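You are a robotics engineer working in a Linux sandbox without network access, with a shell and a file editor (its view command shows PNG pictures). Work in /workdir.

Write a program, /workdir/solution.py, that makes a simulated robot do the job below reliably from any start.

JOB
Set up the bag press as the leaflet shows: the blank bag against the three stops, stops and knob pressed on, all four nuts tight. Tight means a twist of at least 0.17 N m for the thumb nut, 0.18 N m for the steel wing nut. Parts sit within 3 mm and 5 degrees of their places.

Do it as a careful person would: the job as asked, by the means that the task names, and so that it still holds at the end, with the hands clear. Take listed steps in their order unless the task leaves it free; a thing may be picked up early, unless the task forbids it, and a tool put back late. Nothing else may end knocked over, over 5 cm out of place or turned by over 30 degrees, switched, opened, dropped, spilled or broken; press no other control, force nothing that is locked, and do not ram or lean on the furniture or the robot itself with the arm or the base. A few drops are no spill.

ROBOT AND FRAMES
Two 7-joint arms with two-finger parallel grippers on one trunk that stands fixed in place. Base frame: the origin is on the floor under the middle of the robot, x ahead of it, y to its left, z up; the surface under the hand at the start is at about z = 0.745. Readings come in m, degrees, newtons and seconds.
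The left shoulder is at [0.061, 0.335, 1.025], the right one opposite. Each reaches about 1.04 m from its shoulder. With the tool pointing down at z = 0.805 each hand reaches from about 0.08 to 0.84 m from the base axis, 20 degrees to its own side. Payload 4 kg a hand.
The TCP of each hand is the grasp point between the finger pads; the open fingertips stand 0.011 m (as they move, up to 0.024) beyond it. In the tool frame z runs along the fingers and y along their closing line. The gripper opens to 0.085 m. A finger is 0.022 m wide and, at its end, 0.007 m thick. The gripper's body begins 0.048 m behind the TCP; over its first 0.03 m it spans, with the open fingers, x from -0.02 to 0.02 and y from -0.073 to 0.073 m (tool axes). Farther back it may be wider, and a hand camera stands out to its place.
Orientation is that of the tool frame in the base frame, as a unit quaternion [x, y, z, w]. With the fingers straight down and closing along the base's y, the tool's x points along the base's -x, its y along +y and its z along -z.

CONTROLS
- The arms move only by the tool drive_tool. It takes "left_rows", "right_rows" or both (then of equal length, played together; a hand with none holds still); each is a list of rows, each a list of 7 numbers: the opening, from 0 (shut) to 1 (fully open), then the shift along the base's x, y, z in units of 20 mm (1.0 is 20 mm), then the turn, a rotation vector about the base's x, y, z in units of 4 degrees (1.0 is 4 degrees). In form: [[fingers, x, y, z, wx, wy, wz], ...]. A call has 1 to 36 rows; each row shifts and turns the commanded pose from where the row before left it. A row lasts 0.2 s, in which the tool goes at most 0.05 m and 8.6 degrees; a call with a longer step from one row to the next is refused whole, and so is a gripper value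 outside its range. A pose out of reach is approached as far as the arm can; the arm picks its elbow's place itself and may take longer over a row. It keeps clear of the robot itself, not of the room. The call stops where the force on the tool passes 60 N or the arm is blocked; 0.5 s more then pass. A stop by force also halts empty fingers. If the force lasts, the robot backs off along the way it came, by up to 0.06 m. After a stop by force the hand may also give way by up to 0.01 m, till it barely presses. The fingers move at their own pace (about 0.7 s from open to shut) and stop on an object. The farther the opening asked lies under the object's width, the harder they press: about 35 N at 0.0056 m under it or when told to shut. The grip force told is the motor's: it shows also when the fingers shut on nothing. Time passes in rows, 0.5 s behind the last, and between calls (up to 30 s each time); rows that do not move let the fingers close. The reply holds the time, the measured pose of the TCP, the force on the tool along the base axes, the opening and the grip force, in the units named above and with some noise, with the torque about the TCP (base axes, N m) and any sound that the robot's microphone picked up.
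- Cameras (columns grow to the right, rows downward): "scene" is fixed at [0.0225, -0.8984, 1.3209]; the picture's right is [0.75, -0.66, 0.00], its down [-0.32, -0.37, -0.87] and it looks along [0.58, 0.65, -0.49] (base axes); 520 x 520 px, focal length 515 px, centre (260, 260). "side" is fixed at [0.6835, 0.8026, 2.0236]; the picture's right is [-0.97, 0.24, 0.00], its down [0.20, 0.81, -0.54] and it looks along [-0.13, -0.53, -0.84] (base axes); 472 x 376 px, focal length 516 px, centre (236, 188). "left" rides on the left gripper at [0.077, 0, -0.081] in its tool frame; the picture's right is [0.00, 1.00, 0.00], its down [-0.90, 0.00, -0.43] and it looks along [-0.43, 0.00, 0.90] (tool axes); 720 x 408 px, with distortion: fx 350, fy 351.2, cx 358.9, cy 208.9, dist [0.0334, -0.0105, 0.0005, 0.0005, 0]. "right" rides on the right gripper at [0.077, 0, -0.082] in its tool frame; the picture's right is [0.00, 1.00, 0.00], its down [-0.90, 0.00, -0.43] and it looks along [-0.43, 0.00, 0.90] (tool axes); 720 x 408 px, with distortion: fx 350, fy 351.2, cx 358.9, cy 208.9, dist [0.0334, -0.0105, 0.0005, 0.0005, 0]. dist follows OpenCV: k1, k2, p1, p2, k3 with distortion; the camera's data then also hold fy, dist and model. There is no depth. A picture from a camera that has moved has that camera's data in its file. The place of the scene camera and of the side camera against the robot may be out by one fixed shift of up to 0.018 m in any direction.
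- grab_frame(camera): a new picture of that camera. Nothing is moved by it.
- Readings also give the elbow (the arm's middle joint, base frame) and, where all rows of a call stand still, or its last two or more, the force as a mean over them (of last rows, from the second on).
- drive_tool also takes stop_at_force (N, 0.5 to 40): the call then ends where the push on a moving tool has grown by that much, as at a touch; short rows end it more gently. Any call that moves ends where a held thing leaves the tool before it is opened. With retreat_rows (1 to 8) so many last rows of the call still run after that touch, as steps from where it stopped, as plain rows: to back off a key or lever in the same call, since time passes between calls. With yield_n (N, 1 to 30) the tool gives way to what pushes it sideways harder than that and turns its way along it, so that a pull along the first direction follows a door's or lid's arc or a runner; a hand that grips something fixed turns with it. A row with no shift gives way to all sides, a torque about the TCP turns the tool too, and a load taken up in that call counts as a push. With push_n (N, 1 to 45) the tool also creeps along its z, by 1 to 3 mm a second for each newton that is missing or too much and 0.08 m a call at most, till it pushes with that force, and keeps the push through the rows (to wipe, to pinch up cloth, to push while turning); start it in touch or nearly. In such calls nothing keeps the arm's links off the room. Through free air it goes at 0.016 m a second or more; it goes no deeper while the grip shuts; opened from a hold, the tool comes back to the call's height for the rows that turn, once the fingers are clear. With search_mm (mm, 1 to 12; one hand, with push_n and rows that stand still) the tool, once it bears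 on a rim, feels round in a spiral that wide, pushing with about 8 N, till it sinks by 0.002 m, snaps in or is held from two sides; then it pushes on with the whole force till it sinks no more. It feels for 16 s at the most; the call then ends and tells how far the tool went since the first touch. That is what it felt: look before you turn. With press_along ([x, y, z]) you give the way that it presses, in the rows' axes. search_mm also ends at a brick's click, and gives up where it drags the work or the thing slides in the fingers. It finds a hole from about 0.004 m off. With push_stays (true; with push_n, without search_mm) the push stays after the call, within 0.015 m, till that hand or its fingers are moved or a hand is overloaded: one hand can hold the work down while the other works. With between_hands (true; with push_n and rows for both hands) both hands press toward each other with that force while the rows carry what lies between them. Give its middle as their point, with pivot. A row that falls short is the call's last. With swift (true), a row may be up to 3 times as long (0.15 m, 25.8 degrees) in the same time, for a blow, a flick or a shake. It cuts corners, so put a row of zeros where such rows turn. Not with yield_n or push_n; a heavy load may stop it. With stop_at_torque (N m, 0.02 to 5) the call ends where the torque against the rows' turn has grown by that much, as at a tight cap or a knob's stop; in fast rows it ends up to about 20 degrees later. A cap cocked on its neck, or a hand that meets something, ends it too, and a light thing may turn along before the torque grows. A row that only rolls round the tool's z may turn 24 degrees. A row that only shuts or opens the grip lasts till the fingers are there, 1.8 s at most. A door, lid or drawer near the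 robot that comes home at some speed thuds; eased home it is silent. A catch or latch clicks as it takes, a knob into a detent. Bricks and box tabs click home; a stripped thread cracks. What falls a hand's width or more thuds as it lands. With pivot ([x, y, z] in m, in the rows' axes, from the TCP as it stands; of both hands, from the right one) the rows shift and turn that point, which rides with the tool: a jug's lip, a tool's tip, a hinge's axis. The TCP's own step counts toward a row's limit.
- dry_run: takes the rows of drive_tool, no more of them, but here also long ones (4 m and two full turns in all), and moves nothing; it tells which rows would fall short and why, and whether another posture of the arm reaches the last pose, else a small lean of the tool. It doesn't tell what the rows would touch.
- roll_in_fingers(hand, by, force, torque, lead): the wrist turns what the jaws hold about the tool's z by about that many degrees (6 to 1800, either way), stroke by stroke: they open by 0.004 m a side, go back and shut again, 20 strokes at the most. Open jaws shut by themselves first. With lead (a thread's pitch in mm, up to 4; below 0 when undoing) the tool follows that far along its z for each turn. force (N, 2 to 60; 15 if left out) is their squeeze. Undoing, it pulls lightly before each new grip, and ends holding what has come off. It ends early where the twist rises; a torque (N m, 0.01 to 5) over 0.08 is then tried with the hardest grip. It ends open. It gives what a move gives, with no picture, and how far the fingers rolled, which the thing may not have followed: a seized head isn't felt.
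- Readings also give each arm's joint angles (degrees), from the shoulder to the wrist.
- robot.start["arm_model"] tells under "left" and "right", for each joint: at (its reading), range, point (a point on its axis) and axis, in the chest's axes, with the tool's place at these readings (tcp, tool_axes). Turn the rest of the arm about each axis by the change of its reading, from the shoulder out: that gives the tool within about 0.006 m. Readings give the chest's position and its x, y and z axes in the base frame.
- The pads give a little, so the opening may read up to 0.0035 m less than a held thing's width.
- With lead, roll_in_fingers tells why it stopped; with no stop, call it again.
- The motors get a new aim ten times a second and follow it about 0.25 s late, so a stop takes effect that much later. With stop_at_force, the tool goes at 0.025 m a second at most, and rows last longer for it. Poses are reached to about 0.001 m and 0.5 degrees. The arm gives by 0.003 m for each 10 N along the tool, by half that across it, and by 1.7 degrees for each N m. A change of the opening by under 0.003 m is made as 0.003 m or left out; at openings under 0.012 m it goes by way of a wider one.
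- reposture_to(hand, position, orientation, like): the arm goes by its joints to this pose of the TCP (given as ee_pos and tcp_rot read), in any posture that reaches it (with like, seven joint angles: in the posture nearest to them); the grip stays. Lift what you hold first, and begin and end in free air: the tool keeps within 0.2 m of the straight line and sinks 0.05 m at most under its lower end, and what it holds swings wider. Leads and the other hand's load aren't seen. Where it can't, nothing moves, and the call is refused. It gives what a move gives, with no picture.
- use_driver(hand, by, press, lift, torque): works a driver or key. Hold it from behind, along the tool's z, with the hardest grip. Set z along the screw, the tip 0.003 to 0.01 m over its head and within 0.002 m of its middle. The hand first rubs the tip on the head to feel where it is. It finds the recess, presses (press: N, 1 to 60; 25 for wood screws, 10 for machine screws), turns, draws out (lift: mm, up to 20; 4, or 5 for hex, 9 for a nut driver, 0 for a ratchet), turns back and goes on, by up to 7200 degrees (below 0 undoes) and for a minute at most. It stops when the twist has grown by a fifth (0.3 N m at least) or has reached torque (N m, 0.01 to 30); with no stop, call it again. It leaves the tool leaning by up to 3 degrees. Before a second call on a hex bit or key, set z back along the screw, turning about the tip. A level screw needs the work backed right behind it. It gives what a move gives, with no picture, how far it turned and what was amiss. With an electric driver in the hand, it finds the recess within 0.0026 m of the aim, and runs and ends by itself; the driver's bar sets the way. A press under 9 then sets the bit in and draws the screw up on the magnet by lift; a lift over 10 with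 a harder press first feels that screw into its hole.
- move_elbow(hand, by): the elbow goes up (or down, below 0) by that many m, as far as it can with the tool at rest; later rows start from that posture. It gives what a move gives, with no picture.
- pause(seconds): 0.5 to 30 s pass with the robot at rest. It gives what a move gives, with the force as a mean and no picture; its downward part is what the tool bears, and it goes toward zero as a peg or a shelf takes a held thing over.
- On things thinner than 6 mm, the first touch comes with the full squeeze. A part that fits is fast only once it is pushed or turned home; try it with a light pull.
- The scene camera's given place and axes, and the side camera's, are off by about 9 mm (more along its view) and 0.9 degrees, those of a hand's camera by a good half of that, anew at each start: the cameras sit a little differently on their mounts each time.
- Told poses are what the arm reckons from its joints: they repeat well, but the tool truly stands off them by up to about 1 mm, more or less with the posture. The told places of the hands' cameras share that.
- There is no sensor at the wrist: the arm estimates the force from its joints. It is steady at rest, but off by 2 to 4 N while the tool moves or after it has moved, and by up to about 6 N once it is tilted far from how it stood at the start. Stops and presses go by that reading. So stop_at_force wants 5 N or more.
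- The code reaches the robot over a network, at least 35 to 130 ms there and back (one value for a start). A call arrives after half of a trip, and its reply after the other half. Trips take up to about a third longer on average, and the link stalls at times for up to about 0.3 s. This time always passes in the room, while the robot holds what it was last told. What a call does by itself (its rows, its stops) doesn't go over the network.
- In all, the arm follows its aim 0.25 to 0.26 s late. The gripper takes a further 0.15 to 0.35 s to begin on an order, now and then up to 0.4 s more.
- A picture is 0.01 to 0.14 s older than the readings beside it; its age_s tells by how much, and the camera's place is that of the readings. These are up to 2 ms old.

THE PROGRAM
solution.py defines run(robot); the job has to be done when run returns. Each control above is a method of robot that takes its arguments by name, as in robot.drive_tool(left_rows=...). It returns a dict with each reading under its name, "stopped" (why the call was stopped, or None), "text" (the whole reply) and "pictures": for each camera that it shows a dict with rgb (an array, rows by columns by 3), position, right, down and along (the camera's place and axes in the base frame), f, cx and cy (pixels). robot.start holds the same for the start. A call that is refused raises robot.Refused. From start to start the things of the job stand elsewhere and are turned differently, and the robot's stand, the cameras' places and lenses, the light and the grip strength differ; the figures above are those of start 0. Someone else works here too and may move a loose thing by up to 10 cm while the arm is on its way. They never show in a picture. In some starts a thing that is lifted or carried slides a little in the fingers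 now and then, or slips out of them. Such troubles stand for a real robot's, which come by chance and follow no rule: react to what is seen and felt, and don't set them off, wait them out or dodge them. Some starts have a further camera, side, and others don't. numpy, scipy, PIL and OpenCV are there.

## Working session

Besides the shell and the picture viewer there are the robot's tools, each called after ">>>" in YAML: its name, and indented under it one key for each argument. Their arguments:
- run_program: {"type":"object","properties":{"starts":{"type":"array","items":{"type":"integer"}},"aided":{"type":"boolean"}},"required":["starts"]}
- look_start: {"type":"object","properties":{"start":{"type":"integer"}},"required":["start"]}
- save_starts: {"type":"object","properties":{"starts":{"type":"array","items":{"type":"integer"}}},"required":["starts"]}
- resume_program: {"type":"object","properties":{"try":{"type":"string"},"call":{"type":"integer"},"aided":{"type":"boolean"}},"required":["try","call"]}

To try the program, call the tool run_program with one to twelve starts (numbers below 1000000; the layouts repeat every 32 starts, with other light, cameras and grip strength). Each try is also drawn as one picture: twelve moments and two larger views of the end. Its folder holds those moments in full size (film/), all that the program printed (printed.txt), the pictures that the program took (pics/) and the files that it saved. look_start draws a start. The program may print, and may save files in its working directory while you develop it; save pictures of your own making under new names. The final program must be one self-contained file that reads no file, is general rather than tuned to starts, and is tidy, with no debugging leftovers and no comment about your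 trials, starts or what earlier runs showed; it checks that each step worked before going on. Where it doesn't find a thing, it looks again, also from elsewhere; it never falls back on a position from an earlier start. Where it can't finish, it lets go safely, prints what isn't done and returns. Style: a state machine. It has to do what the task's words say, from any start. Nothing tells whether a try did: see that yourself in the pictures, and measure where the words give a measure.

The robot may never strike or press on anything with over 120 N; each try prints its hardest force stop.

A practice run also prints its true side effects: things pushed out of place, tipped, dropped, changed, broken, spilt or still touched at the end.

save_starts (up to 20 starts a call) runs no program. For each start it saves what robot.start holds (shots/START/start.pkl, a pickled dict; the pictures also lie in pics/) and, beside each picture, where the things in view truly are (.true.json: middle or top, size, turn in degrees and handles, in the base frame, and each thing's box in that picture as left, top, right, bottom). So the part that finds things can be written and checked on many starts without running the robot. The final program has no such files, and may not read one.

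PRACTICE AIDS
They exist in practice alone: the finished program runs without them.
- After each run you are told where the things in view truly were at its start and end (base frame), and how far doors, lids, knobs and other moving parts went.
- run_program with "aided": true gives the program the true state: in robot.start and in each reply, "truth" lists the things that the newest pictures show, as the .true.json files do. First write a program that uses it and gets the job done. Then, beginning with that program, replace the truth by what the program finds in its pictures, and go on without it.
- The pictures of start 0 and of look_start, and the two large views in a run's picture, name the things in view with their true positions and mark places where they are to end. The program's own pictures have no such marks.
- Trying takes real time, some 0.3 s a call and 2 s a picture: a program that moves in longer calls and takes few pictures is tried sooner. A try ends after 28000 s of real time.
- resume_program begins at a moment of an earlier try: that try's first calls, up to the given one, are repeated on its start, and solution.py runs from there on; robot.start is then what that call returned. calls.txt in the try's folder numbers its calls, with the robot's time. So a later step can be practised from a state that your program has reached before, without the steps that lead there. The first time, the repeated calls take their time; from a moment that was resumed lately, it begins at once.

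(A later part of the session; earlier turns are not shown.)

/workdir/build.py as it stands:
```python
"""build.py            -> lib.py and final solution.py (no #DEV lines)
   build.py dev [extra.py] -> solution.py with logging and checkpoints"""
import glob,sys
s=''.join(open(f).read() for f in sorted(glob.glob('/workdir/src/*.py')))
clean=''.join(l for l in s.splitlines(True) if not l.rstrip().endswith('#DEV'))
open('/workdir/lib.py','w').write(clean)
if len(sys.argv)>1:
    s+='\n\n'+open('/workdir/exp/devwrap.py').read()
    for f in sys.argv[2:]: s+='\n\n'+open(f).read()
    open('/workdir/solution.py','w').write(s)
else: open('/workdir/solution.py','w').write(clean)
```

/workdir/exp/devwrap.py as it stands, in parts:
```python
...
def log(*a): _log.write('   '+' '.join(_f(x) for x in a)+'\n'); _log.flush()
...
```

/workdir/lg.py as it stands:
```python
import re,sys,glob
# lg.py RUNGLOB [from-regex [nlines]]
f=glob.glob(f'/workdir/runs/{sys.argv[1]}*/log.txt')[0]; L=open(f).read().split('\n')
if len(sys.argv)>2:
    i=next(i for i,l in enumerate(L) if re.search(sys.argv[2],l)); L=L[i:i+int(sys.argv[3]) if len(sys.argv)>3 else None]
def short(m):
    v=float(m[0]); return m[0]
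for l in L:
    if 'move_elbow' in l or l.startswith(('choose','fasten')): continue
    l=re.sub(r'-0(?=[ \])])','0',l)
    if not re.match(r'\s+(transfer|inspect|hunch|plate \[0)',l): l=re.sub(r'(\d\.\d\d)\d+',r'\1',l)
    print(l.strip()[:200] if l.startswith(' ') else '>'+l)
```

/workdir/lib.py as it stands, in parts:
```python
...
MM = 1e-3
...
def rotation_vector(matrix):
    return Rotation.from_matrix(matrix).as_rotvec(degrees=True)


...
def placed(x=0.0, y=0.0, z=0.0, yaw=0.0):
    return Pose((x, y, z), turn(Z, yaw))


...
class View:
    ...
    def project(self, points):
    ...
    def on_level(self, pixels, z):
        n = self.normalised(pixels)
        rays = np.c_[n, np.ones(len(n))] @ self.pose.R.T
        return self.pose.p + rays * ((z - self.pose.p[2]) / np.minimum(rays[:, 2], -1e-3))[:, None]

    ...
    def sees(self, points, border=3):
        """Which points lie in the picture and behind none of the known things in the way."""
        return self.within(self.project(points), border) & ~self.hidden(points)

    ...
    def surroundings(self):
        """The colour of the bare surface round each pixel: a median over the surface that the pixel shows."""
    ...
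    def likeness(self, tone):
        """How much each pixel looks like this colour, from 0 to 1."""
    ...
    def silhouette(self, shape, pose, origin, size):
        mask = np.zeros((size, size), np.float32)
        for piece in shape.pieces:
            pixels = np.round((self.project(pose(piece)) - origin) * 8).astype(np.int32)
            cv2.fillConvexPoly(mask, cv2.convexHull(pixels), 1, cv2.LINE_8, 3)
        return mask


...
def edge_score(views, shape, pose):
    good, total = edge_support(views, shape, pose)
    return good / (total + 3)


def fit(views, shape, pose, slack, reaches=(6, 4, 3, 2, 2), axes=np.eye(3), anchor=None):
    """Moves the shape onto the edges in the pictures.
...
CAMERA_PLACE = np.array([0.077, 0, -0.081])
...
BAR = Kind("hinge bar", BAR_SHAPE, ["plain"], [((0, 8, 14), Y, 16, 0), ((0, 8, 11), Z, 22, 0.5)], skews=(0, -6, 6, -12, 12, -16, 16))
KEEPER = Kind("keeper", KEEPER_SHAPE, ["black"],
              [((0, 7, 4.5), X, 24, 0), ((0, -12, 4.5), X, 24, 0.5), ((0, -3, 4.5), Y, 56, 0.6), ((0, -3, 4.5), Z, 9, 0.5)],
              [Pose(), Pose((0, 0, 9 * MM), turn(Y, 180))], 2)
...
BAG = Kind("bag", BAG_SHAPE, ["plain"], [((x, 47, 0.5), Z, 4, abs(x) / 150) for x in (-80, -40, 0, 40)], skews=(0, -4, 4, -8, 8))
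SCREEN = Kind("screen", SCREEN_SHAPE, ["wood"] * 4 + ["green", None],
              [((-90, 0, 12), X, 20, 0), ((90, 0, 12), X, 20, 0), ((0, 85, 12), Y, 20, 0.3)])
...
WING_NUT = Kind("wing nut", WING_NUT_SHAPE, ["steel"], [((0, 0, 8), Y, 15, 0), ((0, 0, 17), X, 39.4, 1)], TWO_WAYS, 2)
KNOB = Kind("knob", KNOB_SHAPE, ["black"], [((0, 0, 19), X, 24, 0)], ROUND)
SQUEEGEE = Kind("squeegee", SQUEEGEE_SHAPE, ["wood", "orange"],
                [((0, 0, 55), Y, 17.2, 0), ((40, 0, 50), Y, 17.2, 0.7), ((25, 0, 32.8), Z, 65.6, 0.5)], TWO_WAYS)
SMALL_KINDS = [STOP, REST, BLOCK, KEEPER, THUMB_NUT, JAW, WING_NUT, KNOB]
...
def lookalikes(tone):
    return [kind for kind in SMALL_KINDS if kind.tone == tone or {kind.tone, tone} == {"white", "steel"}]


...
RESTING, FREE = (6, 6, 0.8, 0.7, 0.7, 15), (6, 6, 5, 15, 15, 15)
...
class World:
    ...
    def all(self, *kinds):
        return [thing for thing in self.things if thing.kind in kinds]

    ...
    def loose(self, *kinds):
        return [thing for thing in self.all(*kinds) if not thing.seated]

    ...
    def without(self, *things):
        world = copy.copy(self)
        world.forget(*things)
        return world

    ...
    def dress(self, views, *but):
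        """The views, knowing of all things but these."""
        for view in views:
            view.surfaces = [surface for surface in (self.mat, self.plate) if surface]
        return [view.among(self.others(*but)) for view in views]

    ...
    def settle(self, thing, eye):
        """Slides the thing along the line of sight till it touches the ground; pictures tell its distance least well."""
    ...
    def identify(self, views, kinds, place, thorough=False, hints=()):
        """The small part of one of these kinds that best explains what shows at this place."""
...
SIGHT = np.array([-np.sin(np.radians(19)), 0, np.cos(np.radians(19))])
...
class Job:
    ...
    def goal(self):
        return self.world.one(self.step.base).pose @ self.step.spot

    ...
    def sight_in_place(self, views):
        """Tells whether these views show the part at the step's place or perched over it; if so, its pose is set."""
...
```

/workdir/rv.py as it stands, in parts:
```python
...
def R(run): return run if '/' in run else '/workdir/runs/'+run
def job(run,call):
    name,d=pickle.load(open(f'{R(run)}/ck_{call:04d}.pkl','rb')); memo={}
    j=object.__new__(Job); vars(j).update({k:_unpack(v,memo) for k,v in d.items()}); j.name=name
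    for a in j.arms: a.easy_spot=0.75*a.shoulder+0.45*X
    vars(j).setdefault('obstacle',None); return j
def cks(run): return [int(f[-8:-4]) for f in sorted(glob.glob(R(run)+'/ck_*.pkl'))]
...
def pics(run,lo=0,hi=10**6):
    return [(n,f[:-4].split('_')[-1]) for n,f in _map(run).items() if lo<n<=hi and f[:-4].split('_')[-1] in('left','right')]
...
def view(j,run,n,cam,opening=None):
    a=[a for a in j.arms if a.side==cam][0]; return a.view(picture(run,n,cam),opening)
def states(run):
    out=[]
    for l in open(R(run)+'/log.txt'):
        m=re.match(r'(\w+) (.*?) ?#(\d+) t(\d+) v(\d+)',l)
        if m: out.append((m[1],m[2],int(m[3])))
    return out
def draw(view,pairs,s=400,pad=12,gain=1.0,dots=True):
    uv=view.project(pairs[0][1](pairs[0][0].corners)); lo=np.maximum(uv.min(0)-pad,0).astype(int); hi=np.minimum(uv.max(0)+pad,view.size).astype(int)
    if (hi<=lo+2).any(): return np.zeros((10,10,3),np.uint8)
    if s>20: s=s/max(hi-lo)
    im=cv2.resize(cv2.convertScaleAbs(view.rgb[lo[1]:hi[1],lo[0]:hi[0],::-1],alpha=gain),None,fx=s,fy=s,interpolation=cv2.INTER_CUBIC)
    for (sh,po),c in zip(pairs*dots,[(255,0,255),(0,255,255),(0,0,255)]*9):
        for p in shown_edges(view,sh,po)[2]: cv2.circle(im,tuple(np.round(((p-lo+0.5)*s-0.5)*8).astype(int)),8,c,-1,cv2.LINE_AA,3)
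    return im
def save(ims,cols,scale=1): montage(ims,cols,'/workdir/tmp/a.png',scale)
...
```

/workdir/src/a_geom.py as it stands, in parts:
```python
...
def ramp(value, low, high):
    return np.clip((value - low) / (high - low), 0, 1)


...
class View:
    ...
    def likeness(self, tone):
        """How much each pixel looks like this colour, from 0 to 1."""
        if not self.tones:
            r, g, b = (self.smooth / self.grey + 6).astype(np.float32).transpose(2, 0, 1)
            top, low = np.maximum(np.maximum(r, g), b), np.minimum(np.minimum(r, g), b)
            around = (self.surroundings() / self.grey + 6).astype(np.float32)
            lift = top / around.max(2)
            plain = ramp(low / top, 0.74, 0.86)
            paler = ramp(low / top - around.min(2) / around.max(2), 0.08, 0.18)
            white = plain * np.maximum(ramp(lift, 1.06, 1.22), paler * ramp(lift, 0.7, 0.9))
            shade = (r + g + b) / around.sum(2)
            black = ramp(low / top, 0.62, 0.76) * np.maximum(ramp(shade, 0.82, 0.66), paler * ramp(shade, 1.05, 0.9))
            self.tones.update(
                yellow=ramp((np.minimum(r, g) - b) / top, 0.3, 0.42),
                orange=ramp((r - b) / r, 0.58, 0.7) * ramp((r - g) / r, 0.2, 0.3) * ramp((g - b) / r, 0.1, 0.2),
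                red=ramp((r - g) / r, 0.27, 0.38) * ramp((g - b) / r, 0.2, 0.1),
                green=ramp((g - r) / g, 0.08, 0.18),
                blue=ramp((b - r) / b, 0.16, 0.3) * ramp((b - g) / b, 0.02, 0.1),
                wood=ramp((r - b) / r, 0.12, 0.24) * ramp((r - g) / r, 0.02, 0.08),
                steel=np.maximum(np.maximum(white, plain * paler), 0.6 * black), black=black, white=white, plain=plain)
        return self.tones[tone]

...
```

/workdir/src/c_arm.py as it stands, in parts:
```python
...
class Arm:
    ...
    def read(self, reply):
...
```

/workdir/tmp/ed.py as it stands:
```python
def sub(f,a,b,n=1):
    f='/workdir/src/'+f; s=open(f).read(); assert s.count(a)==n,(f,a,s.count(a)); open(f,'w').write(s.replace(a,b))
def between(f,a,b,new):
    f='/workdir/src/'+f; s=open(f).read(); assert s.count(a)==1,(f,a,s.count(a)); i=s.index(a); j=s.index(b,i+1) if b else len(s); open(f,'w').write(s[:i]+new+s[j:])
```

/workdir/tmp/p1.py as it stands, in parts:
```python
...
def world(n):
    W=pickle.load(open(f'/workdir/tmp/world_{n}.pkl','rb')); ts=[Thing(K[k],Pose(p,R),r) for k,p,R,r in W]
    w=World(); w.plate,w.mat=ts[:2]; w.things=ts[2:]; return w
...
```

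View /workdir/tmp/a.png

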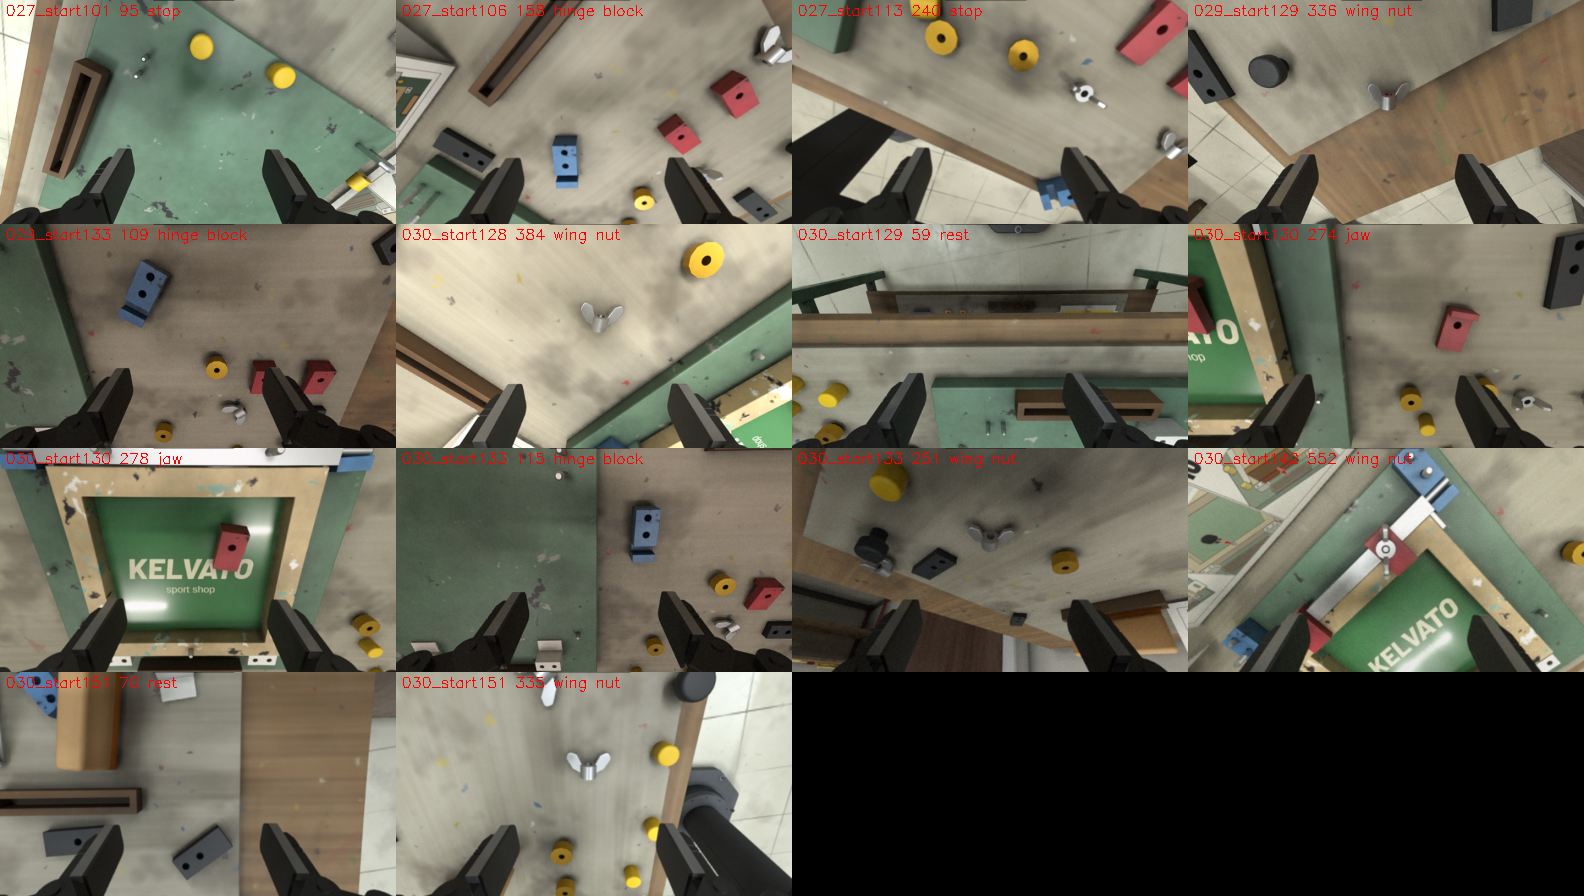

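```bash
cd /workdir && cat > tmp/ds.py <<'E'
"""dataset of close looks: (run,call,kind,pose or None,place)"""
from rv import *
def cases():
    out=[]
    for run in sorted(glob.glob('/workdir/runs/0[2-9][0-9]_*')):
        if not os.path.exists(run+'/log.txt') or int(run.split('/')[-1][:3])<27 or 'resumed' in open(run+'/log.txt').read(2000): continue
        S=states(run); C=cks(run)
        for i,(st,kind,n) in enumerate(S[:-1]):
            if st=='inspect' and n in C:
                P=pics(run,n,S[i+1][2])
                if len(P)!=2: continue
                c=[x for x in S[i+1:i+5] if x[0]=='carry']
                out.append((run,n,kind,P,c[0][2] if c and S[i+1][0]=='plan' and c[0][2] in C else None,S[i+1][0]))
    return out
def load(case):
    run,n,kind,P,c,nxt=case
    j=job(run,n); V=[view(j,run,*p,0.085) for p in P]
    centre=V[0].on_level(V[0].project(V[0].hand(CAMERA_PLACE+0.2*SIGHT)),0.765)[0]
    th=min([t for t in j.world.things if t.kind in SMALL_KINDS+[BAR,SCREEN,SQUEEGEE,BAG]],key=lambda t:np.linalg.norm(np.cross(t.place-V[0].hand(CAMERA_PLACE),V[0].hand.R@SIGHT)))
    truth=job(run,c).thing.pose if c else None
    return j,V,th,truth
E
cat > tmp/r3.py <<'E'
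import sys; sys.path.insert(0,'/workdir/tmp')
from ds import *
import collections
C=cases(); print(len(C),collections.Counter(c[2] for c in C))
for c in C:
    if c[2] not in('wing nut',) or not c[4]: continue
    j,V,th,truth=load(c)
    if th.kind is not WING_NUT: continue
    w=j.world.without(th); v=w.dress(V)[0]
    m=v.silhouette(th.shape,truth,np.zeros(2),720)[:408]>0
    inner=cv2.erode(m.astype(np.uint8),np.ones((3,3)))>0; ring=(cv2.dilate(m.astype(np.uint8),np.ones((21,21)))>0)&~(cv2.dilate(m.astype(np.uint8),np.ones((5,5)))>0)
    im=v.smooth/v.grey+6; ar=v.surroundings()/v.grey+6
    cool=np.log(im[...,2]/im[...,0])-np.log(ar[...,2]/ar[...,0]); lift=im.max(2)/ar.max(2); br=np.log(im[...,2]/im[...,0])
    q=lambda a,m:np.percentile(a[m],(10,50,90))
    print(c[0][-12:],c[1],round(truth.tilt),round(truth.p[2],3),'cool',q(cool,inner),q(cool,ring),'lift',q(lift,inner),q(lift,ring),'br',q(br,inner),'like',v.likeness('steel')[inner].mean().round(2),v.likeness('steel')[ring].mean().round(2))
E
./py tmp/r3.py
```

```text
267 Counter({'hinge block': 52, 'wing nut': 49, 'stop': 45, 'rest': 41, 'jaw': 27, 'screen': 24, 'hinge bar': 15, 'bag': 6, 'keeper': 2, 'thumb nut': 2, 'knob': 2, 'squeegee': 2})
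029_start128 314 0 0.754 cool [-0.02  0.14  0.17] [-0.02 -0.    0.01] lift [0.52 1.22 1.6 ] [0.84 0.98 1.07] br [-0.03  0.14  0.17] like 0.66 0.04
029_start128 408 122 0.759 cool [0.18 0.38 0.42] [-0.02  0.01  0.08] lift [0.77 1.81 1.92] [0.62 0.96 1.04] br [-0.03  0.15  0.17] like 0.84 0.12
029_start128 424 118 0.766 cool [-0.01  0.05  0.14] [-0.03 -0.01  0.01] lift [0.64 0.81 1.31] [0.68 0.87 1.01] br [-0.01  0.05  0.14] like 0.48 0.12
029_start128 440 90 0.761 cool [0.05 0.17 0.18] [-0.03 -0.01  0.02] lift [0.77 1.51 1.76] [0.74 0.87 0.96] br [0.04 0.15 0.16] like 0.72 0.07
029_start128 457 90 0.761 cool [0.04 0.14 0.16] [-0.03 -0.01  0.01] lift [0.74 1.52 1.67] [0.67 0.86 0.94] br [0.04 0.15 0.16] like 0.73 0.13
029_start128 473 90 0.761 cool [0.04 0.14 0.16] [-0.02 -0.01  0.01] lift [0.75 1.51 1.66] [0.68 0.86 0.94] br [0.04 0.15 0.16] like 0.72 0.13
029_start128 490 90 0.761 cool [0.04 0.14 0.16] [-0.02 -0.01  0.01] lift [0.75 1.54 1.68] [0.67 0.86 0.94] br [0.04 0.15 0.16] like 0.73 0.13
029_start128 506 90 0.761 cool [0.04 0.14 0.15] [-0.03 -0.01  0.01] lift [0.76 1.53 1.67] [0.66 0.86 0.94] br [0.04 0.15 0.16] like 0.73 0.13
029_start128 522 90 0.761 cool [0.04 0.14 0.16] [-0.03 -0.01  0.01] lift [0.75 1.53 1.69] [0.67 0.86 0.94] br [0.04 0.15 0.16] like 0.73 0.13
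029_start128 538 90 0.761 cool [0.04 0.14 0.15] [-0.03 -0.01  0.01] lift [0.76 1.53 1.68] [0.67 0.86 0.94] br [0.05 0.15 0.16] like 0.73 0.12
029_start128 554 90 0.761 cool [0.04 0.14 0.16] [-0.03 -0.01  0.01] lift [0.75 1.53 1.68] [0.67 0.87 0.95] br [0.04 0.15 0.16] like 0.73 0.12
029_start128 570 90 0.761 cool [0.03 0.14 0.16] [-0.02 -0.01  0.01] lift [0.75 1.54 1.69] [0.68 0.87 0.95] br [0.04 0.15 0.16] like 0.72 0.12
029_start128 586 90 0.761 cool [0.04 0.14 0.16] [-0.03 -0.01  0.01] lift [0.75 1.52 1.68] [0.67 0.86 0.95] br [0.04 0.15 0.16] like 0.73 0.12
029_start128 602 90 0.761 cool [0.04 0.14 0.16] [-0.02 -0.01  0.01] lift [0.74 1.52 1.68] [0.67 0.86 0.95] br [0.04 0.15 0.16] like 0.73 0.13
029_start128 618 90 0.761 cool [0.04 0.14 0.16] [-0.03 -0.01  0.01] lift [0.75 1.54 1.68] [0.68 0.86 0.94] br [0.04 0.15 0.16] like 0.73 0.12
029_start129 240 0 0.754 cool [-0.01  0.14  0.17] [-0.02  0.    0.01] lift [0.57 1.3  1.67] [0.81 0.97 1.1 ] br [-0.02  0.14  0.17] like 0.68 0.08
029_start129 360 90 0.761 cool [0.02 0.12 0.14] [-0.03 -0.01  0.03] lift [0.73 1.09 1.62] [0.61 0.76 0.97] br [-0.02  0.12  0.15] like 0.57 0.27
029_start129 376 90 0.761 cool [0.01 0.14 0.16] [-0.02 -0.    0.02] lift [0.8  1.48 1.68] [0.69 0.84 0.99] br [0.   0.15 0.16] like 0.78 0.12
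029_start129 392 90 0.761 cool [0.02 0.14 0.16] [-0.02 -0.    0.02] lift [0.8  1.52 1.66] [0.7  0.85 0.99] br [0.01 0.15 0.16] like 0.77 0.11
029_start129 408 90 0.761 cool [0.01 0.15 0.16] [-0.02  0.    0.02] lift [0.81 1.52 1.71] [0.7  0.84 0.99] br [-0.    0.15  0.16] like 0.78 0.11
029_start129 424 90 0.761 cool [0.01 0.15 0.17] [-0.02 -0.    0.02] lift [0.8  1.54 1.7 ] [0.7  0.84 0.99] br [0.   0.15 0.16] like 0.76 0.11
029_start129 440 90 0.761 cool [0.01 0.15 0.17] [-0.02  0.    0.02] lift [0.8  1.55 1.7 ] [0.71 0.84 0.99] br [0.01 0.15 0.16] like 0.77 0.11
029_start129 456 90 0.761 cool [0.02 0.14 0.16] [-0.02 -0.    0.02] lift [0.8  1.55 1.66] [0.71 0.85 1.  ] br [0.02 0.15 0.16] like 0.78 0.1
029_start129 472 90 0.761 cool [0.   0.15 0.16] [-0.02  0.    0.02] lift [0.8  1.51 1.7 ] [0.69 0.84 0.99] br [-0.01  0.15  0.16] like 0.78 0.11
029_start129 488 90 0.761 cool [0.02 0.15 0.17] [-0.02  0.    0.02] lift [0.79 1.53 1.69] [0.7  0.85 1.  ] br [0.01 0.15 0.16] like 0.79 0.11
029_start129 504 90 0.761 cool [0.02 0.14 0.17] [-0.02  0.    0.02] lift [0.77 1.51 1.65] [0.7  0.85 1.  ] br [0.01 0.15 0.16] like 0.79 0.11
029_start129 520 90 0.761 cool [0.   0.14 0.16] [-0.02 -0.    0.01] lift [0.78 1.52 1.69] [0.7  0.84 0.99] br [0.   0.15 0.16] like 0.78 0.11
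029_start129 536 90 0.761 cool [0.01 0.15 0.16] [-0.02  0.    0.02] lift [0.8  1.54 1.68] [0.71 0.85 0.99] br [0.   0.15 0.16] like 0.78 0.11
030_start128 280 0 0.754 cool [-0.03  0.14  0.17] [-0.02 -0.    0.01] lift [0.53 1.23 1.61] [0.85 0.98 1.07] br [-0.03  0.14  0.17] like 0.65 0.04
030_start128 368 118 0.757 cool [0.19 0.39 0.42] [-0.02  0.    0.08] lift [0.79 1.81 1.92] [0.62 0.94 1.06] br [-0.02  0.15  0.17] like 0.86 0.13
030_start129 231 0 0.754 cool [-0.    0.14  0.17] [-0.02  0.    0.01] lift [0.55 1.32 1.69] [0.82 0.98 1.09] br [-0.01  0.14  0.16] like 0.68 0.07
030_start129 319 95 0.762 cool [-0.02  0.14  0.29] [-0.02 -0.    0.01] lift [0.66 1.11 1.69] [0.65 0.88 1.  ] br [-0.11  0.12  0.14] like 0.65 0.12
030_start129 337 0 0.754 cool [-0.01  0.13  0.16] [-0.03 -0.01  0.  ] lift [0.48 1.07 1.55] [0.72 0.82 0.97] br [-0.01  0.13  0.15] like 0.64 0.12
030_start133 256 90 0.761 cool [0.04 0.13 0.15] [-0.03 -0.    0.05] lift [0.74 1.3  1.56] [0.68 0.85 1.1 ] br [0.03 0.12 0.15] like 0.73 0.25
030_start133 291 0 0.754 cool [-0.03  0.13  0.18] [-0.03 -0.01  0.01] lift [0.42 0.97 1.48] [0.66 0.79 1.03] br [-0.05  0.12  0.16] like 0.55 0.22
030_start133 388 90 0.761 cool [-0.01  0.09  0.12] [-0.03 -0.01  0.01] lift [0.59 0.9  1.11] [0.63 0.99 1.06] br [-0.01  0.08  0.12] like 0.28 0.13
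030_start133 406 0 0.754 cool [-0.03  0.15  0.17] [-0.03 -0.01  0.01] lift [0.46 1.11 1.46] [0.68 0.83 1.1 ] br [-0.03  0.14  0.17] like 0.6 0.2
030_start142 361 0 0.754 cool [0.08 0.15 0.16] [-0.02 -0.    0.01] lift [0.57 1.49 1.81] [0.78 0.94 1.01] br [0.09 0.16 0.17] like 0.7 0.04
030_start142 454 0 0.754 cool [0.02 0.15 0.17] [-0.01  0.    0.02] lift [0.65 1.35 1.82] [0.86 0.99 1.05] br [0.01 0.14 0.16] like 0.69 0.02
030_start149 326 0 0.754 cool [0.01 0.14 0.17] [-0.01  0.    0.01] lift [0.54 1.32 1.68] [0.84 0.96 1.1 ] br [0.01 0.14 0.16] like 0.69 0.07
```

```bash
cd /workdir && cat > tmp/r3.py <<'E'
import sys; sys.path.insert(0,'/workdir/tmp')
from ds import *
import collections
C=cases(); done=set()
for c in C:
    if c[2] not in('rest',) or not c[4] or c[0] in done: continue
    done.add(c[0])
    j,V,th,truth=load(c)
    for t in [th]+j.world.loose(KEEPER,KNOB):
        w=j.world.without(t); v=w.dress(V)[0]
        if not v.sees(t.pose(t.shape.corners)).all(): continue
        pose=truth if t is th else fit(w.dress(V),t.shape,t.pose,RESTING)
        m=v.silhouette(t.shape,pose,np.zeros(2),720)[:408]>0
        inner=cv2.erode(m.astype(np.uint8),np.ones((3,3)))>0; ring=(cv2.dilate(m.astype(np.uint8),np.ones((21,21)))>0)&~(cv2.dilate(m.astype(np.uint8),np.ones((5,5)))>0)
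        im=v.smooth/v.grey+6; ar=v.surroundings()/v.grey+6
        cool=np.log(im[...,2]/im[...,0])-np.log(ar[...,2]/ar[...,0]); lift=im.max(2)/ar.max(2); br=np.log(im[...,2]/im[...,0])
        q=lambda a,m:np.percentile(a[m],(10,50,90))
        print(c[0][-12:],t.kind.name[:5],'cool',q(cool,inner),q(cool,ring),'lift',q(lift,inner),q(lift,ring),'br',q(br,inner)[1].round(2),'like',v.likeness(t.kind.tone)[inner].mean().round(2),v.likeness(t.kind.tone)[ring].mean().round(2),v.grey)
E
./py tmp/r3.py; cat sv.py; cat tv.py | head -40; cat tmp/w1.py
```

```text
027_start106 rest cool [0.05 0.08 0.1 ] [-0.03 -0.01  0.  ] lift [0.93 1.44 1.65] [0.83 0.94 0.99] br 0.09 like 0.72 0.0 [1.07 1.02 0.91]
027_start108 rest cool [0.04 0.09 0.11] [-0.01 -0.    0.01] lift [0.83 1.31 1.91] [0.76 0.95 1.05] br 0.09 like 0.64 0.01 [1.06 1.02 0.91]
/027_start96 rest cool [-0.02  0.09  0.1 ] [-0.02 -0.01  0.  ] lift [0.69 1.42 1.76] [0.76 0.84 0.95] br 0.09 like 0.78 0.0 [1.04 1.02 0.94]
029_start128 rest cool [-0.04  0.13  0.18] [-0.03 -0.01  0.  ] lift [0.68 1.43 1.57] [0.82 0.89 0.98] br 0.13 like 0.66 0.0 [1.08 1.02 0.9 ]
029_start129 rest cool [0.07 0.1  0.11] [-0.03 -0.01  0.01] lift [1.03 1.44 1.66] [0.74 0.91 1.07] br 0.09 like 0.82 0.02 [1.06 1.02 0.91]
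029_start132 rest cool [0.06 0.14 0.36] [-0.27 -0.02  0.07] lift [1.14 1.61 1.74] [0.62 0.81 0.93] br 0.09 like 0.89 0.02 [1.08 1.03 0.88]
029_start133 rest cool [0.06 0.1  0.11] [-0.03 -0.01  0.01] lift [1.   1.45 1.65] [0.82 0.91 0.99] br 0.09 like 0.8 0.0 [1.12 1.01 0.87]
029_start149 rest cool [0.05 0.09 0.11] [-0.02 -0.01  0.01] lift [0.96 1.59 1.82] [0.82 0.93 1.02] br 0.1 like 0.76 0.01 [1.04 1.02 0.93]
029_start151 rest cool [0.06 0.09 0.11] [-0.02 -0.    0.01] lift [0.98 1.47 1.85] [0.85 0.96 1.02] br 0.09 like 0.85 0.0 [1.04 1.02 0.94]
030_start128 rest cool [-0.03  0.14  0.18] [-0.02 -0.    0.01] lift [0.68 1.44 1.57] [0.81 0.89 0.98] br 0.13 like 0.68 0.0 [1.08 1.02 0.9 ]
030_start129 rest cool [0.05 0.1  0.11] [-0.02 -0.01  0.01] lift [0.91 1.48 1.72] [0.76 0.87 0.98] br 0.09 like 0.84 0.0 [1.06 1.02 0.91]
030_start130 rest cool [0.04 0.09 0.11] [-0.02 -0.    0.02] lift [0.9  1.46 1.78] [0.79 0.9  1.  ] br 0.1 like 0.72 0.0 [1.09 1.03 0.88]
030_start132 rest cool [-0.03  0.09  0.15] [-0.03 -0.01  0.01] lift [0.76 1.42 1.62] [0.77 0.93 0.98] br 0.09 like 0.74 0.0 [1.09 1.02 0.9 ]
030_start132 keepe cool [-0.06  0.13  0.41] [-0.04  0.    0.03] lift [0.19 0.58 0.7 ] [0.31 0.95 1.04] br 0.1 like 0.92 0.19 [1.09 1.02 0.9 ]
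030_start133 rest cool [0.06 0.1  0.11] [-0.03 -0.01  0.01] lift [1.   1.45 1.64] [0.82 0.91 0.98] br 0.09 like 0.79 0.0 [1.12 1.01 0.87]
030_start142 rest cool [0.03 0.09 0.11] [-0.02 -0.    0.01] lift [0.89 1.45 1.69] [0.84 0.95 1.03] br 0.09 like 0.76 0.0 [1.07 1.04 0.9 ]
030_start142 keepe cool [-0.03  0.15  0.17] [-0.02 -0.01  0.02] lift [0.18 0.58 0.62] [0.51 0.9  0.99] br 0.13 like 1.0 0.22 [1.07 1.04 0.9 ]
030_start149 rest cool [0.06 0.1  0.11] [-0.02 -0.    0.01] lift [0.96 1.6  1.83] [0.82 0.93 1.03] br 0.1 like 0.77 0.01 [1.04 1.02 0.93]
030_start151 rest cool [0.05 0.1  0.11] [-0.01 -0.    0.01] lift [0.96 1.47 1.88] [0.86 0.97 1.02] br 0.1 like 0.83 0.0 [1.04 1.02 0.94]
import pickle,os,glob,numpy as np
from lib import *
class Rb: pass
RUNS=sorted(glob.glob('/workdir/runs/00[89]_*'))
def survey(run):
    d=pickle.load(open(run+'/survey.pkl','rb')); rb=Rb(); rb.start=d['start']
    f=run+'/mounts.pkl'; M=pickle.load(open(f,'rb')) if os.path.exists(f) else {}
    V={}
    for h in ('right','left'):
        a=Arm(rb,h); pics=[p for p,_,_ in d[h]]
        if h not in M:
            ok=calibrate(a,pics,0.754); M[h]=(a.mount.p,a.mount.R); pickle.dump(M,open(f,'wb'))
            if not ok: print('calib poor',run,h)
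        a.mount=Pose(*M[h]); V[h]=[a.view(p) for p in pics]
    T=d['start']['truth']; T=T['things'] if isinstance(T,dict) else T
    bag=[t for t in T if 'bag' in t['name']][0]
    return V,T,placed(bag['centre'][0]-.159,bag['centre'][1]-.32,.772,-90),d
"""tour data"""
import pickle,os,glob,json,numpy as np
from lib import *
class Rb: pass
RUNS=sorted(glob.glob('/workdir/runs/*/tour.pkl'))
def truth(layout):
    T=[]
    for f in glob.glob(f'/workdir/shots/{layout}/pics/*.true.json'):
        t=json.load(open(f)); t=t['things'] if isinstance(t,dict) else t
        T+=[a for a in t if not any(a['name']==b['name'] and np.allclose(a['centre'],b['centre'],atol=.003) for b in T)]
    return T
def tour(f):
    d=pickle.load(open(f,'rb')); rb=Rb(); rb.start=d['start']; n=int(f.split('start')[-1].split('/')[0])
    g=f.replace('tour.pkl','mounts.pkl'); M=pickle.load(open(g,'rb')) if os.path.exists(g) else {}
    T=truth(n%32); bag=[t for t in T if 'paper bag' in t['name']][0]; P=placed(bag['centre'][0]-.159,bag['centre'][1]-.32,.772,-90)
    V={}
    for h in ('left','right'):
        a=Arm(rb,h); pics=d['pics'][h]
        if h not in M:
            ok=calibrate(a,pics[2:]); M[h]=(a.mount.p,a.mount.R); pickle.dump(M,open(g,'wb'))
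            if not ok: print('calib poor',f,h)
        a.mount=Pose(*M[h]); V[h]=[a.view(p) for p in pics]
        mat=P@placed(.0004,.0972,-.018)
        spots=mat(np.c_[np.random.default_rng(0).uniform(-1,1,(500,2))*(.46,.28),np.zeros(500)])
        spots=spots[(np.abs(P.inv(spots)[:,0])>.26)]
        cols=np.vstack([v.sample(v.project(spots[v.sees(spots)])[None])[0] for v in V[h] if v.sees(spots).any()])
        for v in V[h]: v.grey=np.median(cols/cols.mean(1,keepdims=True),0)
    return n,V,T,P
from tv import *
import time,sys
for run in RUNS:
    if len(sys.argv)>1 and not any('start'+a+'/' in run for a in sys.argv[1:]): continue
    n,V,T,P=tour(run); A=V['left']+V['right']; t=time.time()
    w=World(); w.spot_plate(V['left'][:2]+V['right'][:2]); ok=w.spot_fixtures(A)
    w.spot_loose_things(A,LOOSE_KINDS)
    pickle.dump([(x.kind.name,x.pose.p,x.pose.R,x.rating) for x in [w.plate,w.mat]+w.things],open(f'tmp/world_{n}.pkl','wb'))
    NAMES={'screen rest':REST,'hinge block':BLOCK,'hinge keeper':KEEPER,'clamp jaw':JAW,'register stop':STOP,'thumb nut':THUMB_NUT,'flat paper bag':BAG,'small printing screen':SCREEN,'hinge bar':BAR,'small squeegee':SQUEEGEE}
    out=[]
    for q in T:
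        k=NAMES.get(q['name'])
        if not k: continue
        m=min(w.all(k),key=lambda x:np.linalg.norm(x.place-q['centre']),default=None)
        if m is None: out.append('NO '+k.name); continue
        e=np.linalg.norm(m.place-q['centre'])*1e3; dy=wrap(m.pose.yaw-q['yaw'],360/len(k.same)) if len(k.same)<3 else 0
        if e>4.5 or abs(dy)>4 or m.rating<.75: out.append(f'{k.name} e{e:.0f} dy{dy:.0f} r{m.rating:.2f} t{m.pose.tilt:.0f}/{q["tilt"]}')
    print(n,round(time.time()-t),ok,len(w.all(*SMALL_KINDS)),len(w.all(HOLDER)),out,[(round(float(r),2),k[0].tone,np.round(P.inv(p)[:2]*1e3).astype(int).tolist()) for r,k,p in sorted(w.hunches,key=lambda h:-h[0])[:3]],flush=True)
```

```bash
cd /workdir && cat tmp/ed.py && cat > tmp/reg1.py <<'E'
import sys,time; sys.path.insert(0,'/workdir/tmp')
from ds import *
C=cases(); rng=np.random.default_rng(0); last=None; bad=0; n=0; t0=time.time()
kinds=sys.argv[1].split(',')
for c in C:
    if c[2] not in kinds: continue
    j,V,th,truth=load(c)
    if th.kind not in SMALL_KINDS: continue
    key=(c[0],tuple(np.round(th.place,2)))
    if key==last: continue
    last=key
    w=j.world.without(th); place=(truth(th.shape.centre) if truth else th.place)+np.r_[rng.normal(size=2)*.004,0]
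    t=w.identify(w.dress(V),lookalikes(th.kind.tone),place,True)
    n+=1
    if t is None: print(c[0][-12:],c[1],'none'); continue
    w.settle(t,V[0].pose.p)
    err=truth and (np.linalg.norm(t.place-truth(th.shape.centre))/MM,min(np.linalg.norm(rotation_vector((t.pose@s).R@truth.R.T)) for s in th.kind.same))
    if not truth or t.rating<0.95 or err[0]>2 or err[1]>9 or t.kind is not th.kind:
        print(c[0][-12:],c[1],c[5],th.kind.name,'->',t.kind.name,round(t.rating,2),round(t.pose.tilt),err and np.round(err,1))
print(n,time.time()-t0)
E
./py tmp/reg1.py 'wing nut'
```

```text
def sub(f,a,b,n=1):
    f='/workdir/src/'+f; s=open(f).read(); assert s.count(a)==n,(f,a,s.count(a)); open(f,'w').write(s.replace(a,b))
def between(f,a,b,new):
    f='/workdir/src/'+f; s=open(f).read(); assert s.count(a)==1,(f,a,s.count(a)); i=s.index(a); j=s.index(b,i+1) if b else len(s); open(f,'w').write(s[:i]+new+s[j:])
029_start128 440 plan wing nut -> wing nut 0.88 95 [0.5 5.2]
029_start129 325 plan wing nut -> wing nut 0.87 94 None
029_start129 376 plan wing nut -> wing nut 0.92 90 [0.2 0.2]
029_start129 392 plan wing nut -> wing nut 0.91 90 [0.3 0.8]
029_start129 472 plan wing nut -> wing nut 0.89 90 [0.3 0.3]
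029_start129 504 plan wing nut -> wing nut 0.91 90 [0.1 0.5]
029_start129 536 plan wing nut -> wing nut 0.88 90 [0.1 0. ]
030_start128 384 recover wing nut -> wing nut 0.34 51 None
030_start128 397 recover wing nut -> wing nut 0.3 51 None
030_start129 319 plan wing nut -> wing nut 0.86 95 [0.3 0.1]
030_start133 251 recover wing nut -> wing nut 0.3 118 None
030_start133 256 plan wing nut -> wing nut 0.92 90 [0.1 0. ]
030_start133 276 plan wing nut -> wing nut 1.14 0 None
030_start133 388 plan wing nut -> wing nut 0.51 118 [  4.  132.4]
030_start142 552 recover wing nut -> wing nut 0.47 51 None
28 69.49983239173889
```

```bash
cd /workdir && cat > tmp/e1.py <<'E'
from ed import *
between('a_geom.py','            paler = ramp(low / top','            self.tones.update(','''            paler = ramp(low / top - around.min(2) / around.max(2), 0.08, 0.18)
            cooler = ramp(b / r * around[..., 0] / around[..., 2], 1.035, 1.09)
            neutral = np.maximum(paler, cooler)
            white = plain * np.maximum(ramp(lift, 1.15, 1.35), neutral * ramp(lift, 0.75, 1))
            shade = (r + g + b) / around.sum(2)
            black = ramp(low / top, 0.62, 0.76) * np.maximum(ramp(shade, 0.75, 0.55), neutral * ramp(shade, 1, 0.85))
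''')
sub('a_geom.py','steel=np.maximum(np.maximum(white, plain * paler), 0.6 * black)','steel=np.maximum(np.maximum(white, plain * neutral), 0.5 * black)')
E
(cd tmp && python3 e1.py) && python3 build.py >/dev/null; ./py tmp/reg1.py 'wing nut'
```

```text
029_start128 440 plan wing nut -> wing nut 0.9 90 [0.2 0.2]
029_start129 325 plan wing nut -> wing nut 0.92 94 None
029_start129 472 plan wing nut -> wing nut 0.93 90 [0.1 0.4]
029_start129 536 plan wing nut -> wing nut 0.93 90 [0.1 0. ]
030_start128 384 recover wing nut -> wing nut 0.91 90 None
030_start128 397 recover wing nut -> wing nut 0.87 90 None
030_start129 319 plan wing nut -> wing nut 0.9 95 [0.3 0.3]
030_start133 251 recover wing nut -> wing nut 0.92 90 None
030_start133 276 plan wing nut -> wing nut 1.17 0 None
030_start142 552 recover wing nut -> wing nut 0.25 51 None
28 60.749542474746704
```

```bash
cd /workdir && (./py tmp/reg1.py 'rest,keeper,knob,thumb nut' > tmp/o1.txt &  ./py tmp/reg1.py 'stop,hinge block,jaw' > tmp/o2.txt; wait); cat tmp/o1.txt tmp/o2.txt; python3 lg.py 030_start142 'screw_wing_nut wing nut #473' 60
```

```text
030_start129 59 recover rest -> wing nut 0.66 96 None
030_start151 70 recover rest -> wing nut -0.04 0 None
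47 63.69708776473999
027_start100 46 plan stop -> stop 1.16 0 None
027_start101 95 recover stop -> stop 0.05 0 None
027_start106 152 plan hinge block -> hinge block 1.35 0 None
027_start113 240 recover stop -> stop 0.03 90 None
029_start133 80 plan hinge block -> hinge block 1.33 0 None
029_start133 109 recover hinge block -> hinge block 0.26 90 None
029_start133 121 plan hinge block -> hinge block 1.38 0 None
029_start133 253 plan jaw -> jaw 1.33 13 None
029_start151 101 plan hinge block -> hinge block 1.3 0 None
030_start130 274 recover jaw -> jaw -0.01 90 None
030_start133 115 recover hinge block -> hinge block 0.22 90 None
030_start151 134 plan hinge block -> hinge block 1.32 0 None
106 93.29128527641296
>screw_wing_nut wing nut #473 t884 v87 right
strokes right 12 186.8 -133.2 5.8
stroke 5.8 180.3 -118.2 [0.69 -0.76 -0.02] [2.5 -0.5 4.1] [-0.29 0.25 -0.03]
twist -0.02
stroke 5.1 96.8 -118.2 [0.29 -0.56 0.70] [3.4 1.5 3.5] [-0.46 0.38 -0.15]
twist -0.15
stroke 4.6 96.8 -118.2 [0.29 -0.56 -0.39] [2.9 -0.3 2.7] [-0.08 0.07 0.1]
twist 0.13
stroke 4.1 96.8 -118.2 [0.39 -1.06 0.60] [2.8 -0.6 2.7] [-0.11 0.24 0.03]
twist -0.03
stroke 3.6 96.8 -118.2 [0.19 -0.36 0.80] [2.3 0.3 4.0] [-0.11 0.19 0.07]
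twist -0.03
stroke 3.1 96.8 -118.2 [0.09 -0.66 -0.19] [2.9 0 3.3] [-0.13 0.15 -0.01]
twist 0
stroke 2.6 96.8 -118.2 [0.19 -0.46 -0.19] [2.4 -0.1 2.4] [0.03 0.05 -0.01]
twist 0.01
stroke 2.1 96.8 -118.2 [0.59 -0.36 -0.39] [1.8 0.3 3.2] [-0.31 0.33 0.01]
twist 0.03
stroke 1.59 96.8 -118.2 [0.59 -0.26 -0.69] [2.0 -0.2 1] [0.14 0.21 0.01]
twist 0.06
stroke 1.09 96.8 -118.2 [0.29 0.13 -0.29] [1.2 0.5 1.7] [-0.24 0.13 -0.11]
twist 0.02
stroke 0.59 96.8 -118.2 [0.79 -1.06 0.40] [1.2 0.9 2.9] [-0.28 0.34 0.06]
twist 0.09
stroke 0.09 96.8 -53.9 [0 0 0] [-1 1.2 3.0] [-0.41 0.31 0.24] stopped in row 20 (right hand): the torque grew by the amoun
STOPPED stopped in row 1 (right hand): the held thing left the tool
on -0.06 0.02
on -0.02 0.02
on 0.04 0.02
MISS [-2.0 2.1 -0.39] [-0.31 0.13 0.81] [-1.9 1.6 2.8]
on 0.37 0.01
STOPPED stopped in row 1 (right hand): the held thing left the tool
on -0.19 0.02
twist -0.06
stroke -0.26 145.4 100.7 [0 0 0] [-2.0 3.3 2.3] [-0.48 0.41 -0.05] stopped in row 8 (right hand): the torque grew by the amount
MISS [-2.6 5.2 0.90] [0.4 0.48 0.86] [-2.9 7.6 2.7]
on 0.2 0.01
MISS [-2.3 5.6 1.00] [0.37 0.42 0.83] [-2.7 7.2 3.1]
on 0.29 0.02
on 0.55 0.03
twist 0.47
MISS [2.4 -2.6 0.30] [0.02 0.15 -0.04] [2.0 0.1 2.6]
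>check wing nut #547 t1063 v87 right
MISS [2.9 -2.9 0.76] [-0.02 0.10 -0.08] [1.7 0.8 1]
in place [0.45 -1.35 -0.70] [-0.03 0.22 130.4] 0.33
TROUBLE it does not sit at its place
>recover wing nut #552 t1068 v88 right
>inspect wing nut #552 t1068 v88 right
in place [0.08 -1.46 -1.19] [0.21 -0.10 143.8] 0.34
inspect wing nut False
TROUBLE it is not where it was seen
>recover wing nut #558 t1092 v90 left
>track_plate wing nut #558 t1092 v90 left
plate [0.26 -0.434 0] 0.066 (1.031)
>search wing nut #562 t1103 v90 left
```

```bash
cd /workdir && cat > tmp/r1.py <<'E'
from rv import *
run='030_start142'
j=job(run,547)
P=pics(run,547,558); print(P)
V=[view(j,run,*p,0.085) for p in P]
j.sight_in_place(V[:2])
D=j.world.dress(V,j.thing)
fits=[fit(D[:2],WING_NUT.shape,j.goal@placed(yaw=y,z=z),(2,2,2,1.5,1.5,5),(8,6,4,3,2,2)) for y in range(0,180,12) for z in (0,.009)]
p=max(fits,key=lambda p:edge_score(D[:2],WING_NUT.shape,p)); print((p.p-j.goal.p)/MM,p.yaw,edge_score(D[:2],WING_NUT.shape,p))
save([draw(v,[(WING_NUT.shape,p)],pad=50,dots=d) for v in D for d in (0,1)],4)
E
./py tmp/r1.py
```

```text
[(550, 'right'), (552, 'right'), (556, 'left'), (558, 'left')]
[ 0.44 -1.39 -0.71] 130.68115963826725 0.3298227259362572
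```

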